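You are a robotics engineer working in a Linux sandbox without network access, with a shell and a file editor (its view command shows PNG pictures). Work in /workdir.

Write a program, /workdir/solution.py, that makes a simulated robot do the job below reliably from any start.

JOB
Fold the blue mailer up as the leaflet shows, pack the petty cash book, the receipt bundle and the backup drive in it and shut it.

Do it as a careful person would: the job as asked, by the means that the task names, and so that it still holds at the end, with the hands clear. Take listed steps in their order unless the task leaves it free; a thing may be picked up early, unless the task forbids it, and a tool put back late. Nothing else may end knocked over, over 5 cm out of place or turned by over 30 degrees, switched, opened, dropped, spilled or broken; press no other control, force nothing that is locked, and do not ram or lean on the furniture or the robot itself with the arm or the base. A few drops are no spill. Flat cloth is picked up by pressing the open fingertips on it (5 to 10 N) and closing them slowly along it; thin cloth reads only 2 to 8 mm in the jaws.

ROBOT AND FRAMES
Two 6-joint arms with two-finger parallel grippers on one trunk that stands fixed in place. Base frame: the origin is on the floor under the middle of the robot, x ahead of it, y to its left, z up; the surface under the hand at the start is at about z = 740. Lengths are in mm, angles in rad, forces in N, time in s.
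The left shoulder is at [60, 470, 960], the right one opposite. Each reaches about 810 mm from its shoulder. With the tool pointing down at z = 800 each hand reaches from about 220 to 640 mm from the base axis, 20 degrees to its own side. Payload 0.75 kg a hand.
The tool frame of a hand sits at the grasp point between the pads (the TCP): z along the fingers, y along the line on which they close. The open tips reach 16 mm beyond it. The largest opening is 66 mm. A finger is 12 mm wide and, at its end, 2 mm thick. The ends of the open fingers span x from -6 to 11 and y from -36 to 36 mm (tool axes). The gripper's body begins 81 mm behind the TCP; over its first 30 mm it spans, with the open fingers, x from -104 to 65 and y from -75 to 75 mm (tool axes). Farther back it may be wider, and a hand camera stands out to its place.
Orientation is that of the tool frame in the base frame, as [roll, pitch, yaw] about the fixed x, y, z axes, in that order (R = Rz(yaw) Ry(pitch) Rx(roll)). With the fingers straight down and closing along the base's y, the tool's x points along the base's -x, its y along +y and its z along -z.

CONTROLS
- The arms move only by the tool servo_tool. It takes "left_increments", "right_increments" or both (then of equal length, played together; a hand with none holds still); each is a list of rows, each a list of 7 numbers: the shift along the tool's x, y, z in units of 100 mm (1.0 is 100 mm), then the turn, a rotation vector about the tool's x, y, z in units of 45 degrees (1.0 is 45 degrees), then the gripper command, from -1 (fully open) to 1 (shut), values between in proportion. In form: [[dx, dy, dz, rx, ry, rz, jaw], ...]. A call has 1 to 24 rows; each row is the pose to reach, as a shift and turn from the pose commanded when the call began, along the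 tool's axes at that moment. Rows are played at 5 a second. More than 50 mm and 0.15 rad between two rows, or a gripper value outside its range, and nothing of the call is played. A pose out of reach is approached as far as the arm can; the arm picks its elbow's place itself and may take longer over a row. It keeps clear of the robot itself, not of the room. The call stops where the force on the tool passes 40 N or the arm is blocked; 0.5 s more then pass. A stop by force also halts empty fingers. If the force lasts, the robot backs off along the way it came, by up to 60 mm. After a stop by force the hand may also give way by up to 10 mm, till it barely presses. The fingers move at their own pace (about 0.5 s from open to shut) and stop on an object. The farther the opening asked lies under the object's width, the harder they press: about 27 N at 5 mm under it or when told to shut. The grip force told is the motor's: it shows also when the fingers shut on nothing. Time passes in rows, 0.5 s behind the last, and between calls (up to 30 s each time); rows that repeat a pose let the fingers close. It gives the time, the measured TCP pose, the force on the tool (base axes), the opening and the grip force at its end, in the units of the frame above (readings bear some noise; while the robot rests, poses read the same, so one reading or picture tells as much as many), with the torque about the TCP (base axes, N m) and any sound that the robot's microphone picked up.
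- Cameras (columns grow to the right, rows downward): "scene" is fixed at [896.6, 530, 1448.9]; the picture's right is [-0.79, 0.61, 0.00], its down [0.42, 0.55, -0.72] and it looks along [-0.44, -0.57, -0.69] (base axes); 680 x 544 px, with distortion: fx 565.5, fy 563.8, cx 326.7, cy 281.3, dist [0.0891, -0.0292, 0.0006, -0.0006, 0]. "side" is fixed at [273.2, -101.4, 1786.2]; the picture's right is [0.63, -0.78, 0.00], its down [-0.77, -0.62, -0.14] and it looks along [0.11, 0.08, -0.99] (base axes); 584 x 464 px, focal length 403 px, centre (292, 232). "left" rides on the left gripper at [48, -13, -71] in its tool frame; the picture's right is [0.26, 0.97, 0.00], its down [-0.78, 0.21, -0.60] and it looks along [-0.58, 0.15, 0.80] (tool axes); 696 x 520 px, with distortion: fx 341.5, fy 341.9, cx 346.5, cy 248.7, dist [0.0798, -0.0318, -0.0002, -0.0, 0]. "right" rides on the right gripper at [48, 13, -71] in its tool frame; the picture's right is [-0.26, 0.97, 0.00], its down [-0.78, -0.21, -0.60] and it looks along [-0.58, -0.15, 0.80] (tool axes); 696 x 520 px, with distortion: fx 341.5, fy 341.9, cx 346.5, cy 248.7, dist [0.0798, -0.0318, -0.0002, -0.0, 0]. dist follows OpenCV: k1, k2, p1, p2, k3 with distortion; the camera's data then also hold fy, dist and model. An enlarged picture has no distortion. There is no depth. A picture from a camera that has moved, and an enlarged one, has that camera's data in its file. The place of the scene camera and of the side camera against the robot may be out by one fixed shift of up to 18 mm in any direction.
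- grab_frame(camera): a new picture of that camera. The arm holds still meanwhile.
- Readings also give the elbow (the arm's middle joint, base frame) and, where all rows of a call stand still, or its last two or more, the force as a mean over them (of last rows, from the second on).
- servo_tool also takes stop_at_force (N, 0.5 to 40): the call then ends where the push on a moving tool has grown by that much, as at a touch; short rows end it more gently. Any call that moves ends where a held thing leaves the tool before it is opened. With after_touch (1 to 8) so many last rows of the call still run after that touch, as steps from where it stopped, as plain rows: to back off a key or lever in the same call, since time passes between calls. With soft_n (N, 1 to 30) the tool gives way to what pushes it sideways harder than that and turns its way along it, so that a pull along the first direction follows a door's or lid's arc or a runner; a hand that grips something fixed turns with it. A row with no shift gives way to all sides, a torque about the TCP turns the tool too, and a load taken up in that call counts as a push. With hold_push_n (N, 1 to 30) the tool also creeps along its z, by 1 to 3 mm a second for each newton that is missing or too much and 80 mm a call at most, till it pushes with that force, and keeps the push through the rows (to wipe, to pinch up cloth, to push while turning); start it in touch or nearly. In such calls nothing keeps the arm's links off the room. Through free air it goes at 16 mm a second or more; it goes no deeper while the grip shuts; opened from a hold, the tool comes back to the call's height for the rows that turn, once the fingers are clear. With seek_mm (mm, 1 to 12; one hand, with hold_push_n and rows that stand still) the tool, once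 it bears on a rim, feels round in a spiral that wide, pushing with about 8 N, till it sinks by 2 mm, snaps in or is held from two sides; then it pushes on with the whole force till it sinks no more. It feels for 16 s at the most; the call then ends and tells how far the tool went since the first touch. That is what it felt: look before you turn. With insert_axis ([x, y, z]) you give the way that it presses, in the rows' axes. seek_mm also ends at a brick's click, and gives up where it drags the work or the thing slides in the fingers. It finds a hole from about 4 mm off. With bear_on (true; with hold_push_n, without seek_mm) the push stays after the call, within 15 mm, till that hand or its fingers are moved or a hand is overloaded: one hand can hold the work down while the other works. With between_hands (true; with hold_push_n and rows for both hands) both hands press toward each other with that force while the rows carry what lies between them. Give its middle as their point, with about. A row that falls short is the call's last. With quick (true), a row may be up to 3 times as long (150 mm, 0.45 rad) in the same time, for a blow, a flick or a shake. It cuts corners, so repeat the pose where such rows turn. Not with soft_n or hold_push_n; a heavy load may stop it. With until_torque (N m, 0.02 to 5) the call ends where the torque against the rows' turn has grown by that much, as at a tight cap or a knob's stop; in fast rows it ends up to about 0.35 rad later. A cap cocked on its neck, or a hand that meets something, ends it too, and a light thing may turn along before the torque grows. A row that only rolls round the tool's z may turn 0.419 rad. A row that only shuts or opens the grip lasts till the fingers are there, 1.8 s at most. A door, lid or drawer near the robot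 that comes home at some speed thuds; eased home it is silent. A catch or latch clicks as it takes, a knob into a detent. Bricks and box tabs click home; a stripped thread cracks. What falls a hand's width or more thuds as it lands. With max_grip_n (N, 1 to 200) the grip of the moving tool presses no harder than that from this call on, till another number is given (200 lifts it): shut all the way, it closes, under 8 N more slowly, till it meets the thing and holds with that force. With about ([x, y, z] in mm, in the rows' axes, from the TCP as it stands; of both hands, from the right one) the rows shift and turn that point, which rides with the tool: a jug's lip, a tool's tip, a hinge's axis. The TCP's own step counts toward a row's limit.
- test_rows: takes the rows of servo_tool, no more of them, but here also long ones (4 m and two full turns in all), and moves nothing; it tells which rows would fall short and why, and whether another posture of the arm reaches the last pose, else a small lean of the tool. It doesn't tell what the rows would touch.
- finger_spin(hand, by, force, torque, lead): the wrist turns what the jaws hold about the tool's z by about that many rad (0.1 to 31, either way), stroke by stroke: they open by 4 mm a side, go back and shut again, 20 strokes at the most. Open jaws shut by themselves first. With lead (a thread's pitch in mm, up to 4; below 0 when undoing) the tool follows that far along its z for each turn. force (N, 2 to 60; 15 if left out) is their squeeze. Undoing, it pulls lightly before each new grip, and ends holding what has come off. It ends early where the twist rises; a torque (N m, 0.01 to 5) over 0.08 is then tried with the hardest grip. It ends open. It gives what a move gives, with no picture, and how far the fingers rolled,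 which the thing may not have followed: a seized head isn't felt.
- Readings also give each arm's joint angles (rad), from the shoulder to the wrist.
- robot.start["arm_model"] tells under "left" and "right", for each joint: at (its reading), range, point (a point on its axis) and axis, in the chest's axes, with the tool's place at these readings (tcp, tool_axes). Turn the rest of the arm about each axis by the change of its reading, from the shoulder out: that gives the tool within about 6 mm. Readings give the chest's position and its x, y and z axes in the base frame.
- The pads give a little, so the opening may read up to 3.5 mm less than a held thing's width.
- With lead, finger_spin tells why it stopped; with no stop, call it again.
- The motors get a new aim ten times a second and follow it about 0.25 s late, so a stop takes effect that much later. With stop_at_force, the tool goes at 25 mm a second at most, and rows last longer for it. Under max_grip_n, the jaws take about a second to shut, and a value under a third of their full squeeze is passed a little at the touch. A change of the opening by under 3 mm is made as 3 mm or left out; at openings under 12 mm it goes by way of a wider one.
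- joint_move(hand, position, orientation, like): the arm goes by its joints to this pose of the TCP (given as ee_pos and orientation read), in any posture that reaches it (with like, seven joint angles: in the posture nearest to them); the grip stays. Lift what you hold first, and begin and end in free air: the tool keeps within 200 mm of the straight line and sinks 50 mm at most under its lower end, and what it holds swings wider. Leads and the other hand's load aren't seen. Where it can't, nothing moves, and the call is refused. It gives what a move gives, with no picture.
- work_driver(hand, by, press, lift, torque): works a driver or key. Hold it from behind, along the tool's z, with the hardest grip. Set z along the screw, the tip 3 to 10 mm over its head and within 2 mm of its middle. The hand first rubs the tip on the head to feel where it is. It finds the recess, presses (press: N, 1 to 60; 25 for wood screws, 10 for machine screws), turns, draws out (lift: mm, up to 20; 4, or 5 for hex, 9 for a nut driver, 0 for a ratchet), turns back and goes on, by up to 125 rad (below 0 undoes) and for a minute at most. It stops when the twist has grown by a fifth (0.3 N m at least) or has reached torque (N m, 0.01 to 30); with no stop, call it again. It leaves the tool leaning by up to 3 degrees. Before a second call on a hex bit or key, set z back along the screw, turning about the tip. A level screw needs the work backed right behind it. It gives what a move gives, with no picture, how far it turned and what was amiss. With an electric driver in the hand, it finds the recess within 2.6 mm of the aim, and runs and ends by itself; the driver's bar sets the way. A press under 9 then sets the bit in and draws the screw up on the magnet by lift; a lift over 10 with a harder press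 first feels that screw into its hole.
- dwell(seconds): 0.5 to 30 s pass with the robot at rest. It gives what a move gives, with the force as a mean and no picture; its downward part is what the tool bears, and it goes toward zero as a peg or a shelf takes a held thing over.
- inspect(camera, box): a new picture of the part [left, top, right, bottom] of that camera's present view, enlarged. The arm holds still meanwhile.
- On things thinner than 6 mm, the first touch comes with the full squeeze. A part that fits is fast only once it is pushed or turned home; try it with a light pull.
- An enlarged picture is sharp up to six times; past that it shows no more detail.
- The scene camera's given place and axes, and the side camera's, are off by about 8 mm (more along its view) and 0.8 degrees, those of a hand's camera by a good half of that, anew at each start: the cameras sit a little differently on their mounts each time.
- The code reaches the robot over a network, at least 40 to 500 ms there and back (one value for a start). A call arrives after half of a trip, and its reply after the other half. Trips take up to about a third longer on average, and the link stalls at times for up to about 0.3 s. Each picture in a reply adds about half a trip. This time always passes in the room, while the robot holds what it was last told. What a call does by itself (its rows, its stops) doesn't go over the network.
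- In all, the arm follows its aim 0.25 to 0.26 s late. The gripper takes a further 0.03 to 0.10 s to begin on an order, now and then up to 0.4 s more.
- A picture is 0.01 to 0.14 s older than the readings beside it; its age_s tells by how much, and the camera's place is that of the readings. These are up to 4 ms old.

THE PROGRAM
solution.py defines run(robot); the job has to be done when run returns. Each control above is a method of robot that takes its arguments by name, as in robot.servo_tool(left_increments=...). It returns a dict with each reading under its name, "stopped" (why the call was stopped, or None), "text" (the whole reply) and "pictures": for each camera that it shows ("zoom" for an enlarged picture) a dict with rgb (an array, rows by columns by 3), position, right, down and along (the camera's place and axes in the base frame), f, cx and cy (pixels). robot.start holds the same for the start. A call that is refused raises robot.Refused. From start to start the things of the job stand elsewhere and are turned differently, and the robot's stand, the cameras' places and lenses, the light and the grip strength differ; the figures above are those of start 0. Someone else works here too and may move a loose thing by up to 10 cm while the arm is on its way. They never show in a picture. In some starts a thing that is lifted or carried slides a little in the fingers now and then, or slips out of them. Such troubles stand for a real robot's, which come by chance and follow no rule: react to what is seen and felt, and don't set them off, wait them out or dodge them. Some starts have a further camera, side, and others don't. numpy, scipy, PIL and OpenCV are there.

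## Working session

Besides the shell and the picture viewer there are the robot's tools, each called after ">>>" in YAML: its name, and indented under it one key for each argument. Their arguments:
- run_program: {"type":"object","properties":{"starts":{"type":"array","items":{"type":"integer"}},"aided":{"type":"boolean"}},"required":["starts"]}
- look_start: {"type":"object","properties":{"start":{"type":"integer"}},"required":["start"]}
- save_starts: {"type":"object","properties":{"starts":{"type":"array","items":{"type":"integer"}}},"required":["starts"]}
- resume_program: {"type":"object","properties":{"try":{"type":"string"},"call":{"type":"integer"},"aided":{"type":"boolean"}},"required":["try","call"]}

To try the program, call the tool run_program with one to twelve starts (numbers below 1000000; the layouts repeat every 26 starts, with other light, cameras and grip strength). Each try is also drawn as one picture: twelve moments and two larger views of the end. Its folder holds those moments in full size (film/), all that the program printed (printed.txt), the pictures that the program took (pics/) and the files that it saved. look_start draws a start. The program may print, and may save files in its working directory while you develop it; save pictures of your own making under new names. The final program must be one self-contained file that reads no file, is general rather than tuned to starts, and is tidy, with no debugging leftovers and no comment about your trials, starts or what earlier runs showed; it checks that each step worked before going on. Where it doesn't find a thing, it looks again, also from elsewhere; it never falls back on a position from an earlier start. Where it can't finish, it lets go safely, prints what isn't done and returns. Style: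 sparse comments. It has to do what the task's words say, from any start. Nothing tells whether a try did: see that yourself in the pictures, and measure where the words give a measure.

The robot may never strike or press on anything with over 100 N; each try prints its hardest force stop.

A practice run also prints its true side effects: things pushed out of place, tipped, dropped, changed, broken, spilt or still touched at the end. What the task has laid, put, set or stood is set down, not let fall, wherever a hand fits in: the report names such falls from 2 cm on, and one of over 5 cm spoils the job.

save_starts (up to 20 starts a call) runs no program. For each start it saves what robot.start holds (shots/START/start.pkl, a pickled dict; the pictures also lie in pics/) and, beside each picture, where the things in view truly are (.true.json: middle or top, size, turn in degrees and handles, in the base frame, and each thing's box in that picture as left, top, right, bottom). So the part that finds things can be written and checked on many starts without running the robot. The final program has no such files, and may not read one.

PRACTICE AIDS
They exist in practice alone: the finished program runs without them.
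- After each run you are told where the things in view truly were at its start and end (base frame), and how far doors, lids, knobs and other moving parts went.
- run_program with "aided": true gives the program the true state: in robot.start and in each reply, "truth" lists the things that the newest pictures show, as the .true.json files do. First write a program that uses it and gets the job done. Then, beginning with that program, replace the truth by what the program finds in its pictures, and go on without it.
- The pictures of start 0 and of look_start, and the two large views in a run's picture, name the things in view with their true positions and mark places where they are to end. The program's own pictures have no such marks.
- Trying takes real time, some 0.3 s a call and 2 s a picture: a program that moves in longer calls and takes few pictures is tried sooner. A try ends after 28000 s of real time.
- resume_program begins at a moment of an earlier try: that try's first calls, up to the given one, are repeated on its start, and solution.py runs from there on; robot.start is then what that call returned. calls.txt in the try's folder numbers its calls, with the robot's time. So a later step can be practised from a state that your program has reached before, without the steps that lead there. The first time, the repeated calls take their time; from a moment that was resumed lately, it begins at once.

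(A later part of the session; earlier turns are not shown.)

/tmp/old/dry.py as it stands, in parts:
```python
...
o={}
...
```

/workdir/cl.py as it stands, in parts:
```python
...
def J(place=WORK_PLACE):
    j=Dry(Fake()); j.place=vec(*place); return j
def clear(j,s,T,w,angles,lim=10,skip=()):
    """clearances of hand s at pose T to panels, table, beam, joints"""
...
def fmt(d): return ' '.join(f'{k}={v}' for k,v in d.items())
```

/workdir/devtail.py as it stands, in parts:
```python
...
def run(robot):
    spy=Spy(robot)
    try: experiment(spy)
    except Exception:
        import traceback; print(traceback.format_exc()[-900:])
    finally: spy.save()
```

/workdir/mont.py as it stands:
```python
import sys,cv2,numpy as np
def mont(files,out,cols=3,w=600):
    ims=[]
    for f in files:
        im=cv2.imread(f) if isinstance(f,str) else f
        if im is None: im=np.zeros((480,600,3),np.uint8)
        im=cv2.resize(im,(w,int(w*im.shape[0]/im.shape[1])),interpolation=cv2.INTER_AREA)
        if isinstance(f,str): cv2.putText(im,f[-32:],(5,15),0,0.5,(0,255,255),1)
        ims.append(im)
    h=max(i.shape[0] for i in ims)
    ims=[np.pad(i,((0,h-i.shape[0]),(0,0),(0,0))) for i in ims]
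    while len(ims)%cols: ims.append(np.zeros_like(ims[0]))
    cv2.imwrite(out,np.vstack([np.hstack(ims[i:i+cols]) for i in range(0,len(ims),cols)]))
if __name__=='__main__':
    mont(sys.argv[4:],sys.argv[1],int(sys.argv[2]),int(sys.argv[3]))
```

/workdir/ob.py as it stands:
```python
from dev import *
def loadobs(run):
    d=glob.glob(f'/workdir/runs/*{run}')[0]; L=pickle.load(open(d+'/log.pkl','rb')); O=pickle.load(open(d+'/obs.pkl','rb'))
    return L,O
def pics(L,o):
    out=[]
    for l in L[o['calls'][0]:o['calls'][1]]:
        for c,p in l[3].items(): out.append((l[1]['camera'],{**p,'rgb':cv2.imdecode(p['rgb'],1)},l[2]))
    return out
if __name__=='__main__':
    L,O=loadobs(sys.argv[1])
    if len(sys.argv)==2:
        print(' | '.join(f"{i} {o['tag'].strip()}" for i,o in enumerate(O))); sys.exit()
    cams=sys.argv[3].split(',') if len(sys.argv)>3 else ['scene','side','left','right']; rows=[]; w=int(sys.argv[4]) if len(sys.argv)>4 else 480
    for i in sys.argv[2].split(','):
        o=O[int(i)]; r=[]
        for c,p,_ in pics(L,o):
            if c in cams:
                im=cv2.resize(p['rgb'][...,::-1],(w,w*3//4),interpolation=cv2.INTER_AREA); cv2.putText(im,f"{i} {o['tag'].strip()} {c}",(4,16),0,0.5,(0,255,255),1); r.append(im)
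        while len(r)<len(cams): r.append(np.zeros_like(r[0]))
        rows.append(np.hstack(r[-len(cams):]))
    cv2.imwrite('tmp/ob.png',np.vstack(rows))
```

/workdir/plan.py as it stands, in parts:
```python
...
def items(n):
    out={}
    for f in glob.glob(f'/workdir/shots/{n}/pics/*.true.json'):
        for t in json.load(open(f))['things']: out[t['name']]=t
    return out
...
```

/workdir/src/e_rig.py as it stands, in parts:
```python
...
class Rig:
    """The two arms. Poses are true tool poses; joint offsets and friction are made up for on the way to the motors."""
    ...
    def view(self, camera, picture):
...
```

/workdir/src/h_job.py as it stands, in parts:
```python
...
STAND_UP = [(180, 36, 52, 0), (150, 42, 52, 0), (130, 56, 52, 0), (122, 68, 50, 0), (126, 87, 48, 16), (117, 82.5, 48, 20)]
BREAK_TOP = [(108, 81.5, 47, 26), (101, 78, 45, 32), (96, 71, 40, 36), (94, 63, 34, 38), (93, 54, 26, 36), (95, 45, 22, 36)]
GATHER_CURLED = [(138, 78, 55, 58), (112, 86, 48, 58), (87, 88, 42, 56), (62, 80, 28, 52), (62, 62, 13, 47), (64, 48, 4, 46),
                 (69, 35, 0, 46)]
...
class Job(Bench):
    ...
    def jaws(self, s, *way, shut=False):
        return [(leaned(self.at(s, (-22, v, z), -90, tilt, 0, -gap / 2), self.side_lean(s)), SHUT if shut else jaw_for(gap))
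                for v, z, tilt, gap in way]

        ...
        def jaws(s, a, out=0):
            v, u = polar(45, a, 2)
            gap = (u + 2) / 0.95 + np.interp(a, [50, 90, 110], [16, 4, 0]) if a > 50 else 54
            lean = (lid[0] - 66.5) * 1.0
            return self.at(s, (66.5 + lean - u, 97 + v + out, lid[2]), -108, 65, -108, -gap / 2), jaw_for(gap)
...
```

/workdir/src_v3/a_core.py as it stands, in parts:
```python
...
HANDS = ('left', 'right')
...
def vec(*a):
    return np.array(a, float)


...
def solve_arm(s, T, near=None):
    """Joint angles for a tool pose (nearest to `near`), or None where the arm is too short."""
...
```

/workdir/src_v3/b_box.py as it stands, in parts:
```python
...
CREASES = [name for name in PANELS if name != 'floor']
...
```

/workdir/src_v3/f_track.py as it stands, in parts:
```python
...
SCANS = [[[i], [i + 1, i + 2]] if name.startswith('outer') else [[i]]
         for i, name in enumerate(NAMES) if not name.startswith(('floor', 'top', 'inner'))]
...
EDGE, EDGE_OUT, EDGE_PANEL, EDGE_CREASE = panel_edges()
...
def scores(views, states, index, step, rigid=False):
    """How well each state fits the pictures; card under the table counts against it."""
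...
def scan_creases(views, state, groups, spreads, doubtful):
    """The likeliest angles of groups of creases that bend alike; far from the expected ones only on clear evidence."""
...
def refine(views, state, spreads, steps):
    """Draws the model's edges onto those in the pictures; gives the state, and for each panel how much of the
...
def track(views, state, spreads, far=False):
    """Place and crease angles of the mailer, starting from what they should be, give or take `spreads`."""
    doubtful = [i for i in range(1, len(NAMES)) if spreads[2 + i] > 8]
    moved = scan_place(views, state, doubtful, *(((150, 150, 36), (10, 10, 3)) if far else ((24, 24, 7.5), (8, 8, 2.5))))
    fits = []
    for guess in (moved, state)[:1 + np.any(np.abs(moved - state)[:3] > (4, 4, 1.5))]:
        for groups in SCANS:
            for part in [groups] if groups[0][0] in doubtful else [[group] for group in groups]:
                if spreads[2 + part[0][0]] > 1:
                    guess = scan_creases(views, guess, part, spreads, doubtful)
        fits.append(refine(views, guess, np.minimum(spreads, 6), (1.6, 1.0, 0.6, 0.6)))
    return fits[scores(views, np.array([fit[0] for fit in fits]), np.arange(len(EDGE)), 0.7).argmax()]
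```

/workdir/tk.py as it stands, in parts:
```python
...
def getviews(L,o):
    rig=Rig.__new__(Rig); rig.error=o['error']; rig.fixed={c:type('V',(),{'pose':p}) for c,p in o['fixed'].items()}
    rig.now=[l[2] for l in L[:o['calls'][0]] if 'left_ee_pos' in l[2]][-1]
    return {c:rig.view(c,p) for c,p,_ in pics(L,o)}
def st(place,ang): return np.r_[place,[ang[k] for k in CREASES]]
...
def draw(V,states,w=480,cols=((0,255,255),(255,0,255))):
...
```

View /workdir/tmp/ob.png

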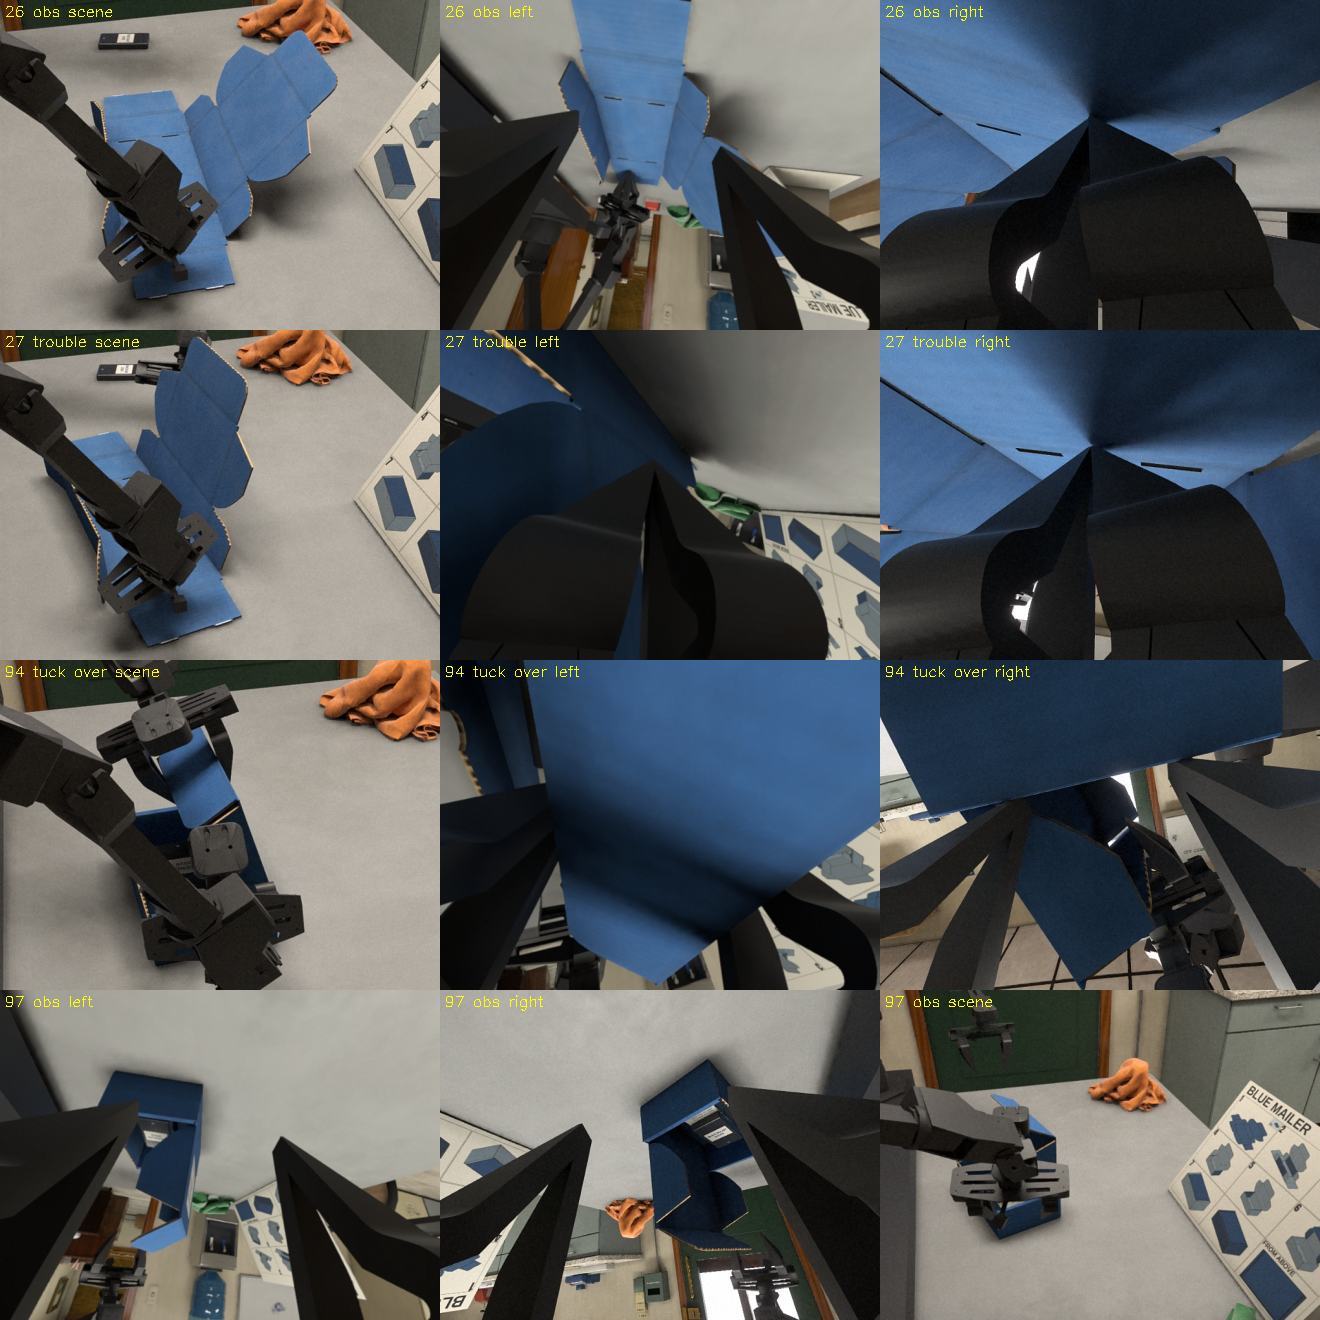

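```bash
cd /workdir; cat > fo1.py <<'E'
from cl import *
from ob import loadobs
import glob,collections,sys
R=collections.defaultdict(list)
for d in sorted(glob.glob('runs/054_*')+glob.glob('runs/064_*')):
    try: L,O=loadobs(d[5:])
    except Exception as e: print(d,'no log'); continue
    ends=[(o['calls'][1],o['tag']) for o in O]; best={}
    for n,l in enumerate(L):
        r=l[2]
        if 'left_force' not in r: continue
        i=next((k for k,(e,t) in enumerate(ends) if e>n),len(ends)-1); tag=ends[i][1] if ends[i][1]!='obs' else 'after '+ends[i-1][1]
        for h in HANDS:
            f=np.linalg.norm(r[h+'_force']); k=(tag,h[0]); best[k]=max(best.get(k,0),f)
    for k,f in best.items(): R[k].append(round(f))
for k,v in R.items():
    if max(v)>=29: print(k,sorted(v)[::-1][:14],'med',np.median(v))
E
python3 fo1.py
```

```text
('after obs', 'l') [29, 28, 28, 27, 27, 27, 27, 27, 27, 27, 26, 26, 26, 26] med 26.0
('after obs', 'r') [31, 31, 31, 29, 29, 29, 28, 28, 28, 28, 28, 28, 27, 27] med 27.5
('squeezed', 'r') [29, 28, 28, 28, 28, 27, 27, 27, 27, 27, 27, 26, 26, 26] med 26.0
('after pried', 'r') [29, 28, 28, 27, 27, 27, 27, 26, 26, 26, 26, 25, 25, 25] med 25.0
('caught', 'r') [30, 28, 28, 27, 27, 27, 27, 27, 26, 26, 26, 26, 25, 25] med 25.5
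('after top', 'r') [29, 28, 28, 27, 27, 27, 27, 26, 26, 26, 26, 26, 26, 26] med 26.0
('back held', 'r') [32, 31, 30, 29, 29, 28, 28, 28, 28, 28, 28, 27, 27, 27] med 27.0
('top held', 'r') [39, 26, 24, 24, 24, 24, 23, 23, 23, 23, 23, 23, 23, 23] med 23.0
('pressed', 'l') [31, 31, 28, 26, 26, 26, 26, 26, 25, 25, 25, 25, 25, 24] med 25.0
('tuck over', 'l') [33, 17, 16, 14, 14, 13, 13, 13, 12, 12, 11, 11, 11, 11] med 11.0
('tuck in', 'l') [32, 18, 9, 8, 8, 8, 8, 8, 8, 8, 7, 7, 7, 7] med 7.0
('trouble', 'r') [37, 31, 28, 24, 24, 23, 22, 5, 5, 3] med 23.5
```

```bash
cd /workdir; cat tk3.py; cat tk.py | head -50; cat cl.py dev.py | head -60
```

```text
from tk import *
R=pickle.load(open('tmp/tk2.pkl','rb')); rows=[]
for a in sys.argv[1:]:
    run,i=a.split(':'); r=[r for r in R if r[0]==run and r[1]==int(i)][0]; L,O=loadobs(run); V=getviews(L,O[int(i)])
    print(a,{k:(round(t),round(t+e)) for k,t,e in zip(CREASES,r[8][3:],r[3][3:]) if abs(t)>2 or abs(e)>2})
    rows.append(np.hstack(draw(V,[r[8]+r[3],r[8]],470)))
cv2.imwrite('tmp/ob.png',np.vstack(rows))
import os; os.environ['OPENBLAS_NUM_THREADS']='1'
from ob import *
import time
cv2.setNumThreads(1)
def getviews(L,o):
    rig=Rig.__new__(Rig); rig.error=o['error']; rig.fixed={c:type('V',(),{'pose':p}) for c,p in o['fixed'].items()}
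    rig.now=[l[2] for l in L[:o['calls'][0]] if 'left_ee_pos' in l[2]][-1]
    return {c:rig.view(c,p) for c,p,_ in pics(L,o)}
def st(place,ang): return np.r_[place,[ang[k] for k in CREASES]]
TN={'front wall':'front','back wall':'back','lid':'lid','tuck flap':'tuck',**{f'{a} {b}':c+a[0].upper() for a in('left','right') for b,c in(('back ear','earB'),('front ear','earF'),('lid wing','wing'),('outer wall','outer'),('wall top','top'),('inner wall','inner'))}}
def truth(o): return st(o['place']+o['gauge'],{**o['believed'][1],**{TN[k]:t['now'] for k,t in o['truth'].items() if k in TN}})
def draw(V,states,w=480,cols=((0,255,255),(255,0,255))):
    out=[]
    for c,v in V.items():
        im=bgr(v); im[v.hidden>0]=im[v.hidden>0]//2+np.array([0,0,40],np.uint8)
        for s,col in zip(states,cols):
            O=Outline(v,s[None],all_frames(s[None]),np.arange(len(EDGE)),0.8,2)
            for p,wt,g in zip(O.pixels[0],O.weight[0],O.strength[0].max(-1)):
                if wt>0.05: cv2.circle(im,tuple((p*8).astype(int)),14,col if g>0.6 or col!=cols[0] else (0,0,255),-1,cv2.LINE_AA,3)
        out.append(cv2.resize(im,(w,w*3//4),interpolation=cv2.INTER_AREA))
    return out
if __name__=='__main__':
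    L,O=loadobs(sys.argv[1]); rows=[]
    for i in sys.argv[2].split(','):
        o=O[int(i)]; V=getviews(L,o); rows.append(np.hstack(draw(V,[truth(o)],470)))
    cv2.imwrite('tmp/ob.png',np.vstack(rows))
from dry import *
def plate3(o,st=5):
    g=np.stack(np.meshgrid(np.arange(o[:,0].min(),o[:,0].max(),st),np.arange(o[:,1].min(),o[:,1].max(),st)),-1).reshape(-1,2)
    g=g[inside(o,g)]; return np.vstack([np.c_[g,np.zeros(len(g))],rim_samples(o,3)[0]])
PL3={n:plate3(p[3]) for n,p in PANELS.items()}
def J(place=WORK_PLACE):
    j=Dry(Fake()); j.place=vec(*place); return j
def clear(j,s,T,w,angles,lim=10,skip=()):
    """clearances of hand s at pose T to panels, table, beam, joints"""
    q=solve_arm(s,T); out={}
    if q is None: return {'reach':-99}
    m=np.degrees(np.minimum(q-Q_LOW,Q_HIGH-q))
    if m.min()<10: out[f'j{m.argmin()}']=round(m.min())
    if np.degrees(q[4])<14: out['sing']=round(np.degrees(q[4]))
    F=panel_frames(on_table(*j.place),angles)
    for nm,H in zip(NAMES,arm_hulls(s,q,w)):
        if nm in('upper','fore'): continue
        lo=H[H[:,2]<885]
        if len(lo) and lo[:,0].min()-195<lim: out[nm+'-BEAM']=round(lo[:,0].min()-195)
        if H[:,2].min()-TABLE<lim: out[nm+'-TABLE']=round(H[:,2].min()-TABLE)
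        e=EQ(H)
        for p in PANELS:
            if p in skip: continue
            d=(apply(F[p],PL3[p])@e[:,:3].T+e[:,3]).max(1).min()-1.4
            if d<lim: out[f'{nm}-{p}']=round(d)
    return out
def hh(s,T,w,T2,w2,lim=18):
    A,B=arm_hulls(s,solve_arm(s,T),w),arm_hulls(-s,solve_arm(-s,T2),w2); out={}
    for na,a in zip(NAMES,A):
        for nb,b in zip(NAMES,B):
            if 'upper' not in(na,nb) and (d:=gap(a,b))<lim: out[f'HH{na}-{nb}']=round(d)
    return out
def fmt(d): return ' '.join(f'{k}={v}' for k,v in d.items())
import glob,json,pickle,os,sys
import numpy as np
for f in sorted(glob.glob('/workdir/src/[a-y]_*.py')): exec(compile(open(f).read(),f,'exec'))
np.set_printoptions(suppress=True,linewidth=200,precision=2)
from mont import mont
POSES={int(k):v for k,v in json.load(open('/workdir/poses.json')).items()}
def pic(f):
    c=json.load(open(f.replace('.png','.json'))); c['rgb']=cv2.imread(f)[...,::-1]; return c
def rundir(n): return glob.glob(f'/workdir/runs/{int(n):03d}_*')[0] if str(n).isdigit() else glob.glob(f'/workdir/runs/*{n}')[0]
def bgr(v): return np.ascontiguousarray(v.rgb[...,::-1].astype(np.uint8))
def drawbox(im,v,pose,ang,sc=1,col=(0,255,255)):
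    F=panel_frames(pose,ang)
    for n,p in PANELS.items():
        o=p[3]; o=np.vstack([np.linspace(a,b,6) for a,b in zip(o,np.roll(o,-1,0))])
        P=apply(F[n],np.c_[o,np.full(len(o),0)])
        if (apply(inv(v.pose),P)[:,2]<10).any(): continue
        px=(v.project(P)+0.5)*sc-0.5
        cv2.polylines(im,[(px*8).astype(np.int32)],True,col,1,cv2.LINE_AA,3)
    return im
def fitcam(v,pose,reaches=(30,20,12,6,3,3)):
    for r in reaches:
        i,f,n=rim_edges(v,pose,r)
        if len(i)<15: return None
        P=apply(pose,RIM[i]+Z*CARD/2); T0=v.pose
        s=least_squares(lambda x:np.r_[np.sum((v.project(P,T0@nudge(x))-f)*n,1),x[:3]*0.02,x[3:]*0.05],np.zeros(6),loss='cauchy',f_scale=max(0.5,r/5))
        v.pose=T0@nudge(s.x)
    return i,s.fun[:-6],s
```

```bash
cd /workdir; cat > tk4.py <<'E'
from tk import *
L,O=loadobs('064_start82'); o=O[97]
rig=Rig.__new__(Rig); rig.error=o['error']; rig.fixed={c:type('V',(),{'pose':p}) for c,p in o['fixed'].items()}
rig.now=[l[2] for l in L[:o['calls'][0]] if 'left_ee_pos' in l[2]][-1]
V=[rig.view(c,p) for c,p,_ in pics(L,o)]; print([c for c,p,_ in pics(L,o)])
place,ang=o['believed']; state=st(place,ang); print(o['doubts'],state)
spreads=np.r_[3,3,1,[0.1 if n in o['locked'] else o['doubts'].get(n,2+2*(abs(ang[n])>3)) for n in CREASES]]
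b,f,s=track(V[:4],state,spreads); print(b,f[0],s[0])
b,f,s=track(V,state,spreads,far=True); print(b,f[:5],s[:5])
t=b.copy(); t[3:]=state[3:]; t,f,s=refine(V,t,np.minimum(spreads,6),(1.6,1,.6,.6)); print(t,f[:5],s[:5])
print(scores(V,np.array([b,t]),np.arange(len(EDGE)),0.7))
print(CREASES)
for x in (b,t):
    for v in V: print(scores([v],x[None],np.arange(len(EDGE)),0.7).round(),end=' ')
    print()
cv2.imwrite('tmp/ob.png',np.vstack([np.hstack(draw(dict(enumerate(V[i:i+3])),[b,t],520)) for i in (0,3)]))
E
python3 tk4.py
```

```text
['scene', 'side', 'left', 'right', 'scene', 'side']
{'tuck': 20, 'wingL': 20, 'wingR': 20} [404.52   0.96  -3.48  87.88  88.95   1.48  59.1   89.99  89.96  93.    89.73  90.27  90.49  90.01  90.    88.33  89.43  90.84  90.89]
[378.97   0.91   1.19  87.92  89.42   1.41  60.25  89.99  89.96  93.99  90.09  90.24  90.48  90.01  90.    92.32  89.3   90.8   90.86] 80.6572757241891 536.8065534137087
[354.7   -3.6   14.67  87.88  88.73  94.49  83.95  90.03  89.98  55.07  89.8   90.41  90.64  90.01  89.99  79.96  89.66  90.82  90.85] [293.16  23.95 125.48 119.17  48.76] [571.85  54.02 282.31 229.76  51.05]
[354.85  -3.09  14.6   87.88  88.94   1.28  59.03  89.99  89.96  96.13  89.73  90.26  90.48  90.01  90.    89.32  89.44  90.84  90.89] [440.74  39.67 228.38 206.01  80.  ] [713.34  62.51 330.61 284.44  84.32]
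[228.21 335.49]
['front', 'back', 'lid', 'tuck', 'earBL', 'earFL', 'wingL', 'outerL', 'topL', 'innerL', 'earBR', 'earFR', 'wingR', 'outerR', 'topR', 'innerR']
[4.] [79.] [9.] [46.] [5.] [85.] 
[10.] [90.] [45.] [91.] [9.] [92.] 
```

View /workdir/tmp/ob.png

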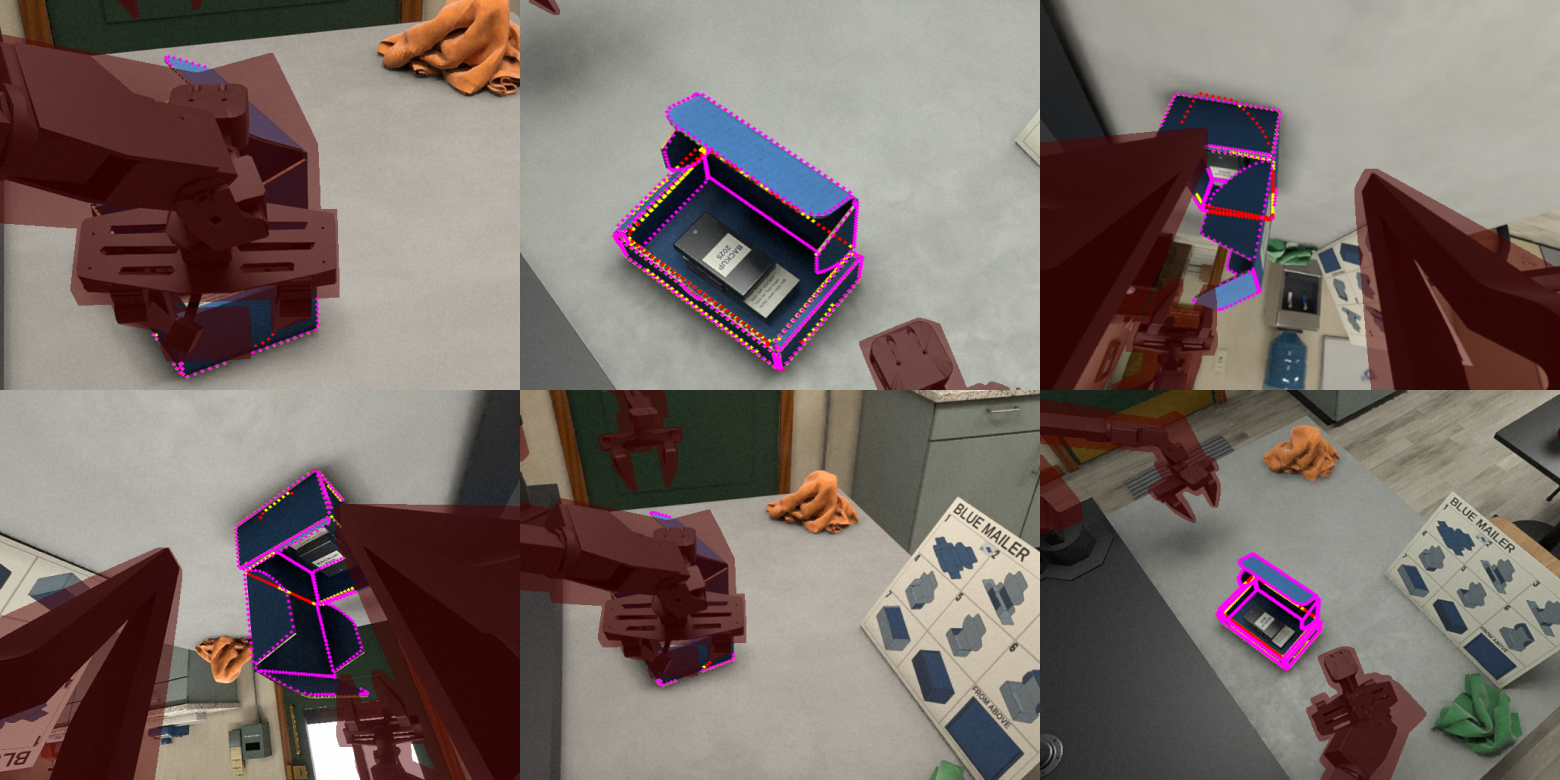

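```bash
cd /workdir; cat tk2.py; ls runs | tail -40 | tr '\n' ' '; ls -la runs/064_start82 runs/054_start60 | head -60
```

```text
from tk import *
from multiprocessing import Pool
CAMS=(sys.argv[2] if len(sys.argv)>2 else 'scene,side,left,right').split(',')
def one(run):
    L,O=loadobs(run); out=[]; est=None; ptr=None; locked=set(); ix=lambda k:3+CREASES.index(k)
    for i,o in enumerate(O):
        if o['kind']!='observe': continue
        tr=truth(o); b=st(*o['believed']); known=np.r_[[1,1,1],[k in o['known'] for k in CREASES]]>0; tag=o['tag']
        if tag in('cal','recovered') or not any('left_ee_pos' in l[2] for l in L[:o['calls'][0]]): continue
        V={c:v for c,v in getviews(L,o).items() if c in CAMS}; rng=np.random.default_rng(i); doubt={}
        if est is None:
            est=b.copy(); ptr=b.copy()
            for k in 'LR':
                if b[ix('top'+k)]+b[ix('inner'+k)]>170 and (tag!='rolled' or k=='R' and b[ix('outerL')]>80): locked|={n+k for n in('outer','top','inner','earF','earB')}
        for k in CREASES:
            if abs(tr[ix(k)]-ptr[ix(k)])>7 and known[ix(k)]: est[ix(k)]=tr[ix(k)]+rng.normal()*8; doubt[k]=15
        if tag=='shift' and np.abs(tr-est)[:2].max()>20: est[:3]=tr[:3]+rng.normal(size=3)*(6,6,2)
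        if tag=='rolled':
            k='L' if b[ix('outerL')]>80 and 'outerL' not in locked else 'R'
            for n in('outer','top','inner'): est[ix(n+k)]=90; doubt[n+k]=50
        if tag=='lid': doubt.update(lid=30,tuck=20); est[ix('lid')]=est[ix('tuck')]=90
        for k in locked: est[ix(k)]=90
        sp=np.r_[3,3,1,[0.1 if k in locked else doubt.get(k,4 if abs(est[ix(k)])>3 else 2) for k in CREASES]]
        t=time.process_time(); s,fo,sh=track(list(V.values()),est,sp); share=fo[0]/sh[0]; sd=np.r_[0,0,fo]; far=''.join(f' ?{k}{fo[ix(k)-2]:.0f}/{sh[ix(k)-2]:.0f}' for k in doubt if k[:3]!='top' and fo[ix(k)-2]<max(4,0.45*sh[ix(k)-2]))
        t=time.process_time()-t
        e=(s-tr)*known
        for k in('L','R'):
            a,c=ix('top'+k),ix('inner'+k)
            if known[a] and known[c]: e[c]+=e[a]
            e[a]=0
            if s[a]+s[c]>165 and s[a-1]>80: locked|={n+k for n in('outer','top','inner','earF','earB')}
        out.append((run,i,tag+far,e,sd,share,t,known,tr,est)); est=s.copy(); ptr=np.where(known,tr,ptr)
    return out
if __name__=='__main__':
    runs=[os.path.basename(d) for p in sys.argv[1].split(',') for d in sorted(glob.glob(f'runs/{p}*'))]
    R=sum(Pool(2).map(one,runs,1),[]); pickle.dump(R,open('tmp/tk2.pkl','wb'))
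    E=np.array([r[3] for r in R]); N=['x','y','yaw']+CREASES
    print(len(R),'time',np.percentile([r[6] for r in R],[50,95]),'share',np.percentile([r[5] for r in R],[0,5,50]))
    print(' '.join(f'{n}:{np.percentile(np.abs(E[:,k]),90):.1f}' for k,n in enumerate(N)))
    lim=np.r_[2.5,2.5,0.8,[3 if k in('front','back','lid') else 6 for k in CREASES]]; n=0
    for run,i,tag,e,sd,share,t,known,tr,b in R:
        bad=np.flatnonzero(np.abs(e)>lim)
        if len(bad) or share<0.45 or '?' in tag:
            n+=1
            if n<45: print(run[:3]+run[9:],i,tag,f'{share:.2f}',' '.join(f'{N[k]}:{e[k]:.0f}({sd[k]:.1f};t{tr[k]:.0f} b{b[k]:.0f})' for k in bad))
    print('bad',n)
053_start40 053_start41 053_start42 053_start44 053_start52 053_start60 053_start69 054_start19 054_start40 054_start44 054_start45 054_start55 054_start56 054_start60 054_start63 054_start64 054_start65 054_start67 054_start78 055_start60 056_start60 057_start60 058_start60 059_start60 060_start60 061_start60 062_start60 063_start60 064_start45 064_start56 064_start66 064_start68 064_start70 064_start71 064_start80 064_start81 064_start82 064_start86 064_start89 064_start91 runs/054_start60:
total 64544
drwxr-xr-x   4 agent agent     4096 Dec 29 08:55 .
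drwxr-xr-x 134 agent agent     4096 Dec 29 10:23 ..
-rw-r--r--   1 agent agent    17982 Jan  1  1970 calls.txt
-rw-r--r--   1 agent agent     8890 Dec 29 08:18 ck_0.pkl
-rw-r--r--   1 agent agent     9356 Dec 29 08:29 ck_1.pkl
-rw-r--r--   1 agent agent     9326 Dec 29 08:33 ck_2.pkl
-rw-r--r--   1 agent agent     9354 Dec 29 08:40 ck_3.pkl
-rw-r--r--   1 agent agent     7968 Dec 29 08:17 ck_cal.pkl
-rw-r--r--   1 agent agent     9344 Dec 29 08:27 ck_front.pkl
-rw-r--r--   1 agent agent     9309 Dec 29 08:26 ck_frontstart.pkl
-rw-r--r--   1 agent agent     9300 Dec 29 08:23 ck_pose2.pkl
-rw-r--r--   1 agent agent     9448 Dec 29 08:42 ck_priedL.pkl
-rw-r--r--   1 agent agent     9354 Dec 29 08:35 ck_priedR.pkl
-rw-r--r--   1 agent agent     9455 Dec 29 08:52 ck_raisedL.pkl
-rw-r--r--   1 agent agent     9383 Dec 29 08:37 ck_raisedR.pkl
drwxr-xr-x   2 agent agent     4096 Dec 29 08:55 film
-rw-r--r--   1 agent agent  1246341 Jan  1  1970 film.png
-rw-r--r--   1 agent agent 64096774 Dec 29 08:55 log.pkl
-rw-r--r--   1 agent agent   417722 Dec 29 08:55 obs.pkl
drwxr-xr-x   2 agent agent    32768 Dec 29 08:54 pics
-rw-r--r--   1 agent agent      136 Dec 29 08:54 printed.txt
-rw-r--r--   1 agent agent    97630 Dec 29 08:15 solution.py
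-rw-r--r--   1 agent agent     8564 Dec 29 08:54 trace.txt

runs/064_start82:
total 79976
drwxr-xr-x   4 agent agent     4096 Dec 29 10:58 .
drwxr-xr-x 134 agent agent     4096 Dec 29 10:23 ..
-rw-r--r--   1 agent agent    19539 Jan  1  1970 calls.txt
-rw-r--r--   1 agent agent     8900 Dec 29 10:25 ck_0.pkl
-rw-r--r--   1 agent agent     9357 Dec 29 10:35 ck_1.pkl
-rw-r--r--   1 agent agent     9354 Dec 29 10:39 ck_2.pkl
-rw-r--r--   1 agent agent     9355 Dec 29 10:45 ck_3.pkl
-rw-r--r--   1 agent agent     9381 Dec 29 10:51 ck_4.pkl
-rw-r--r--   1 agent agent     9460 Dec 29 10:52 ck_5.pkl
-rw-r--r--   1 agent agent     9454 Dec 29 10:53 ck_6.pkl
-rw-r--r--   1 agent agent     9446 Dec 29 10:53 ck_7.pkl
-rw-r--r--   1 agent agent     9498 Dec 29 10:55 ck_8.pkl
-rw-r--r--   1 agent agent     9524 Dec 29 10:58 ck_9.pkl
-rw-r--r--   1 agent agent     7995 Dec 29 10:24 ck_cal.pkl
-rw-r--r--   1 agent agent     9332 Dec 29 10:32 ck_front.pkl
-rw-r--r--   1 agent agent     9297 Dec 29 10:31 ck_frontstart.pkl
-rw-r--r--   1 agent agent     9288 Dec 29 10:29 ck_pose2.pkl
-rw-r--r--   1 agent agent     9456 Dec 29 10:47 ck_priedL.pkl
-rw-r--r--   1 agent agent     9362 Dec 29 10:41 ck_priedR.pkl
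-rw-r--r--   1 agent agent     9478 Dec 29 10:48 ck_raisedL.pkl
-rw-r--r--   1 agent agent     9389 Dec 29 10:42 ck_raisedR.pkl
-rw-r--r--   1 agent agent     9527 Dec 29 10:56 ck_tuck.pkl
-rw-r--r--   1 agent agent     9495 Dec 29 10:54 ck_wings0.pkl
drwxr-xr-x   2 agent agent     4096 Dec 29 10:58 film
-rw-r--r--   1 agent agent  1208354 Jan  1  1970 film.png
-rw-r--r--   1 agent agent 79827578 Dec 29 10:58 log.pkl
-rw-r--r--   1 agent agent   427526 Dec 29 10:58 obs.pkl
drwxr-xr-x   2 agent agent    28672 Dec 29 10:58 pics
-rw-r--r--   1 agent agent      411 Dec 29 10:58 printed.txt
-rw-r--r--   1 agent agent    98233 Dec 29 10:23 solution.py
-rw-r--r--   1 agent agent     9546 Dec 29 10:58 trace.txt
```

```bash
cd /workdir; cp src/f_track.py tmp/f_track_old.py; python3 - <<'E'
p='src/f_track.py'; t=open(p).read()
a=t.index("    for guess in (moved, state)[:1"); b=t.index("    return fits[scores")
t=t[:a]+'''    for guess in (moved, state)[:1 + np.any(np.abs(moved - state)[:3] > (4, 4, 1.5))]:
        for left_out in (doubtful, []):  # a wall or lid that seems to have swung is tried again with its flaps on
            found = guess
            for groups in SCANS:
                for part in [groups] if groups[0][0] in doubtful else [[group] for group in groups]:
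                    if spreads[2 + part[0][0]] > 1:
                        found = scan_creases(views, found, part, spreads, left_out)
            fits.append(refine(views, found, np.minimum(spreads, 6), (1.6, 1.0, 0.6, 0.6)))
            if np.abs(found - guess)[3:6].max() < 12:
                break
'''+t[b:]
open(p,'w').write(t)
E
cat > tk5.py <<'E'
from tk import *
from multiprocessing import Pool
ns=dict(globals()); exec(open('tmp/f_track_old.py').read(),ns); old=ns['track']
def two(track,V,state,spreads):
    b,f,s=track(V,state,spreads)
    if f[0]<0.45*s[0]: b,f,s=track(V,state,spreads,far=True)
    return b,f[0]/s[0]
def one(run):
    L,O=loadobs(run); out=[]; rng=np.random.default_rng(int(run[9:])); idx=[i for i,o in enumerate(O) if o['kind']=='observe' and i>3]
    pick=sorted(set(list(rng.choice(idx,4,replace=False))+[idx[-1],idx[-2],idx[-4]]))
    for i in pick:
        o=O[i]; V=getviews(L,o)
        if len(o['fixed'])>1 and rng.random()<0.4: V.pop('side')
        V=list(V.values()); good=st(*o['found']); state=good.copy(); state[:3]+=rng.uniform(-1,1,3)*(45,45,14)
        if i==idx[-1]: state[5:7]=(1,58) if good[5]>70 else (90,90)
        if i==idx[-2] and rng.random()<0.5: state[5:7]=(90,90)
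        spreads=np.r_[3,3,1,[0.1 if n in o['locked'] else 20 if abs(state[3+k])>3 else 2 for k,n in enumerate(CREASES)]]
        res=[]
        for tr in (old,track):
            t=time.process_time(); b,share=two(tr,V,state,spreads); e=b-good
            for k in 'LR': a=3+CREASES.index('top'+k); e[a+1]+=e[a]; e[a]=0
            if good[5]>60: e[[6,9,15]]=0
            res.append((' '.join(f'{n}{x:+.0f}' for n,x,l in zip(['x','y','yaw']+CREASES,e,[4,4,2]+[10]*16) if abs(x)>l),round(share,2),round(time.process_time()-t,1)))
        out.append((run,i,res))
    return out
if __name__=='__main__':
    runs=[os.path.basename(d) for d in sorted(glob.glob('runs/064*'))]
    R=sum(Pool(2).map(one,runs,1),[])
    for r in R:
        if r[2][0][0] or r[2][1][0]: print(*r)
    print(len(R),[np.mean([r[2][k][2] for r in R]) for k in (0,1)],[sum(bool(r[2][k][0]) for r in R) for k in (0,1)])
E
python3 tk4.py | head -6; timeout 560 python3 tk5.py
```

```text
['scene', 'side', 'left', 'right', 'scene', 'side']
{'tuck': 20, 'wingL': 20, 'wingR': 20} [404.52   0.96  -3.48  87.88  88.95   1.48  59.1   89.99  89.96  93.    89.73  90.27  90.49  90.01  90.    88.33  89.43  90.84  90.89]
[378.97   0.91   1.19  87.92  89.42   1.41  60.25  89.99  89.96  93.99  90.09  90.24  90.48  90.01  90.    92.32  89.3   90.8   90.86] 80.6572757241891 536.8065534137087
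[354.89  -3.33  14.58  87.88  88.72   1.62  58.94  90.03  89.98  95.83  89.8   90.4   90.64  90.01  89.99  89.6   89.66  90.82  90.85] [441.19  39.64 230.2  206.37  80.76] [716.53  61.75 332.18 284.27  84.3 ]
[354.86  -3.08  14.59  87.87  88.94   1.27  59.05  89.99  89.96  96.12  89.73  90.26  90.48  90.01  90.    89.32  89.44  90.84  90.89] [441.81  39.67 229.06 206.06  80.02] [712.92  62.48 330.62 284.42  84.31]
[337.95 335.59]
```

```bash
cd /workdir; (nohup python3 tk5.py > tmp/tk5.txt 2>&1 &) ; cat > c9.py <<'E'
from cl import *
j=J(); A={**dict.fromkeys(CREASES,0.),**dict.fromkeys(['front','back','earFL','earBL','earFR','earBR','outerR','topR','innerR','outerL'],90.),'topL':40,'innerL':72}
for place in ((405,0,0),(387,12,3.5),(420,-10,-4),(390,15,5)):
    j.place=vec(*place); print(place)
    for v,z,tilt,gap in ((138,78,55,58),(112,86,48,58),(87,88,42,56),(112,90,56,56),(90,80,56,44),(90,72,58,42),(88,66,58,42),(90,72,65,42)):
        (T,_),=j.jaws(1,(v,z,tilt,gap)); q=solve_arm(1,T)
        print('  ',v,z,tilt,gap,np.degrees(q).round(),fmt(clear(j,1,T,gap,A,8,('topL','innerL','outerL'))))
E
python3 c9.py; sed -n 1,200p src/d_err.py | grep -n "def arm_hulls" -A32; grep -n "TIP\b" src/d_err.py | head -3; grep -n "def hand_pose" -A8 src/*.py
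```

```text
(405, 0, 0)
   138 78 55 58 [ -28.   29.  130. -124.   43.   80.] 
   112 86 48 58 [ -35.   25.  127. -120.   30.   71.] 
   87 88 42 56 [ -40.   24.  121. -108.   19.   56.] 
   112 90 56 56 [ -32.   28.  128. -126.   40.   77.] 
   90 80 56 44 [ -36.   30.  125. -130.   39.   78.] fA-earFL=5
   90 72 58 42 [ -36.   33.  125. -132.   42.   80.] fA-earFL=4
   88 66 58 42 [ -36.   34.  124. -133.   42.   81.] fA-earFL=3
   90 72 65 42 [ -34.   37.  125. -134.   52.   83.] fA-earFL=0
(387, 12, 3.5)
   138 78 55 58 [ -30.   26.  137. -131.   44.   85.] 
   112 86 48 58 [ -36.   22.  133. -128.   30.   76.] 
   87 88 42 56 [ -42.   21.  127. -118.   19.   62.] 
   112 90 56 56 [ -34.   25.  134. -133.   42.   82.] 
   90 80 56 44 [ -38.   28.  131. -136.   40.   82.] fA-earFL=5
   90 72 58 42 [ -38.   30.  131. -138.   44.   84.] fA-earFL=4
   88 66 58 42 [ -38.   32.  130. -139.   44.   85.] fA-earFL=3
   90 72 65 42 [ -36.   35.  131. -140.   54.   86.] fA-earFL=0
(420, -10, -4)
   138 78 55 58 [ -26.   32.  122. -112.   43.   72.] 
   112 86 48 58 [ -32.   28.  119. -106.   31.   61.] 
   87 88 42 56 [-37.  27. 115. -92.  23.  45.] 
   112 90 56 56 [ -30.   31.  120. -114.   41.   69.] 
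   90 80 56 44 [ -34.   33.  117. -117.   39.   69.] fA-earFL=5
   90 72 58 42 [ -33.   35.  117. -120.   42.   72.] fA-earFL=4
   88 66 58 42 [ -33.   36.  117. -121.   42.   73.] fA-earFL=3
   90 72 65 42 [ -32.   39.  117. -124.   51.   76.] fA-earFL=0
(390, 15, 5)
   138 78 55 58 [ -30.   26.  138. -132.   44.   84.] 
   112 86 48 58 [ -36.   22.  133. -128.   30.   75.] 
   87 88 42 56 [ -42.   21.  127. -118.   19.   61.] 
   112 90 56 56 [ -34.   25.  135. -133.   42.   81.] 
   90 80 56 44 [ -38.   27.  131. -137.   40.   81.] fA-earFL=5
   90 72 58 42 [ -37.   30.  131. -139.   44.   84.] fA-earFL=4
   88 66 58 42 [ -38.   31.  130. -140.   44.   85.] fA-earFL=3
   90 72 65 42 [ -36.   35.  131. -141.   54.   86.] fA-earFL=0
23:def arm_hulls(s, q, width):
24-    """Convex pieces that cover an arm: the two fingers, the gripper's body, the links."""
25-    F = links(s, q)
26-    fingers = [(FINGER + Y * width / 2) * vec(1, k, 1) for k in (1, -1)]
27-    return [apply(F[-1], P) for P in fingers + BODY] + [apply(F[i], P) for i, P in LIMBS]
28-
29-
30-def hide(view, hulls, margin):
31-    mask = np.zeros(view.hidden.shape, np.uint8)
32-    for P in hulls:
33-        P = np.linspace(P[:, None], P[None], 7).reshape(-1, 3)
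34-        P = P[apply(inv(view.pose), P)[:, 2] > 8]
35-        if len(P) > 2:
36-            cv2.fillConvexPoly(mask, cv2.convexHull(view.project(P).astype(np.int32)), 1)
37-    view.hidden = cv2.dilate(mask, np.ones((2 * margin + 1,) * 2, np.uint8)).astype(np.float32)
38-
39-
40-def camera_pose(s, q, error):
41-    """True pose of a hand's camera; `error` holds six joint offsets (degrees) and the mount's nudge."""
42-    return links(s, q + np.radians(error[:6]))[-1] @ MOUNT[s] @ nudge(error[6:])
43-
44-
45-def colour_masks(rgb):
46-    red, blue = rgb[..., 0], rgb[..., 2]
47-    return (blue > 1.3 * red + 6) & (blue > 65) & (rgb[..., 1] > red), (blue < 1.2 * red) & (red > 80)
48-
49-
50-def search_blank(views):
51-    """Rough x, y and yaw of the flat blank, by laying its shape over what the pictures show of the table."""
52-    cell = 4.0
53-    xs, ys = np.arange(-150, 950, cell), np.arange(-700, 700, cell)
54-    grid = np.stack([*np.meshgrid(xs, ys, indexing='ij'), np.full((len(xs), len(ys)), TABLE + CARD)], -1)
55-    votes = np.zeros(grid.shape[:2], np.float32)
7:TIP = vec(3.3, 0, 16.3)
src/g_cal.py:5:def hand_pose(s, point, heading, tilt, spin):
src/g_cal.py-6-    """Tool pose with the fingertips' middle at `point`; given for the left hand, mirrored for the right (s = -1)."""
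src/g_cal.py-7-    R = attitude(s * heading, tilt, s * spin)
src/g_cal.py-8-    return frame(R, vec(1, s, 1) * point - R @ TIP)
src/g_cal.py-9-
src/g_cal.py-10-
src/g_cal.py-11-def rest_pose(s):
src/g_cal.py-12-    return hand_pose(s, (340, 390, 980), -90, 10, -60)
src/g_cal.py-13-
```

```bash
cd /workdir; cat > c10.py <<'E'
from cl import *
j=J(); A={**dict.fromkeys(CREASES,0.),**dict.fromkeys(['front','back','earFL','earBL','earFR','earBR','outerR','topR','innerR','outerL','topL','innerL'],90.)}
W1=STAND_UP+BREAK_TOP+[(77,53,16,46),(64,54,8,60),(60,52,4,62),(68,36,0,55)]
def d(way):
    out=[]
    for a,b in zip(way,way[1:]):
        for w in np.linspace(a,b,5):
            q=solve_arm(1,j.jaws(1,w)[0][0]); out.append((np.degrees(q[4]),np.degrees(q[3])))
    out=np.array(out); i=out[:,0].argmin(); return round(-out[i,0]*np.sign(out[i,1]))
for lean in (16,12):
    j.side_lean=lambda s:lean
    print('lean',lean)
    for x in (375,390,405,420):
        row=[]
        for y in (-20,0,20):
            for yaw in (-5,0,5):
                j.place=vec(x,y,yaw); row.append(f'{d(W1):3d}/{d(GATHER_CURLED):<3d}')
            row.append('|')
        print(x,*row)
j.place=vec(405,0,0)
for lean in (16,13,10,7):
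    j.side_lean=lambda s:lean; worst={}
    for w in W1[4:]+GATHER_CURLED+[(80,7,-2,44),(104,13,0,8),(100.5,11,-13,18)]:
        for k,v in clear(j,1,j.jaws(1,w)[0][0],w[3],A,25,('topL','innerL','outerL','floor','earFL','earBL')).items():
            if k[:2] not in('fA','fB'): worst[k]=min(worst.get(k,99),v)
    print(lean,fmt(worst))
E
python3 c10.py
```

```text
lean 16
375  12/13    7/9     3/4   |  12/14    8/9     3/5   |  12/14    8/9     4/5   |
390  14/15    9/10    4/5   |  14/15    9/11    5/6   |  14/16    9/11    5/6   |
405  15/17   11/12    6/7   |  15/17   11/12    6/7   |  15/17   11/12    6/8   |
420  17/18   12/13    7/8   |  17/18   12/14    8/9   |  17/19   12/14    8/9   |
lean 12
375  18/19   13/14    8/9   |  18/19   13/15    9/10  |  18/20   14/15    9/11  |
390  19/21   15/16   10/11  |  19/21   15/16   10/12  |  20/21   15/17   11/12  |
405  21/22   16/17   12/12  |  21/23   17/18   12/13  |  21/23   17/18   12/14  |
420  23/24   18/19   13/14  |  23/24   18/19   13/14  |  23/24   18/20   14/15  |
16 d405-wingL=10 sing=12 d405-lid=10 d405-tuck=15 rail-front=5 cam-front=12
13 d405-wingL=5 d405-lid=5 d405-tuck=9 rail-front=6 cam-front=10
10 d405-wingL=-1 d405-lid=-1 d405-tuck=3 rail-front=7 cam-front=11
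7 d405-wingL=-6 d405-lid=-6 d405-tuck=-3 wrist-wingL=25 rail-front=9 cam-front=13
```

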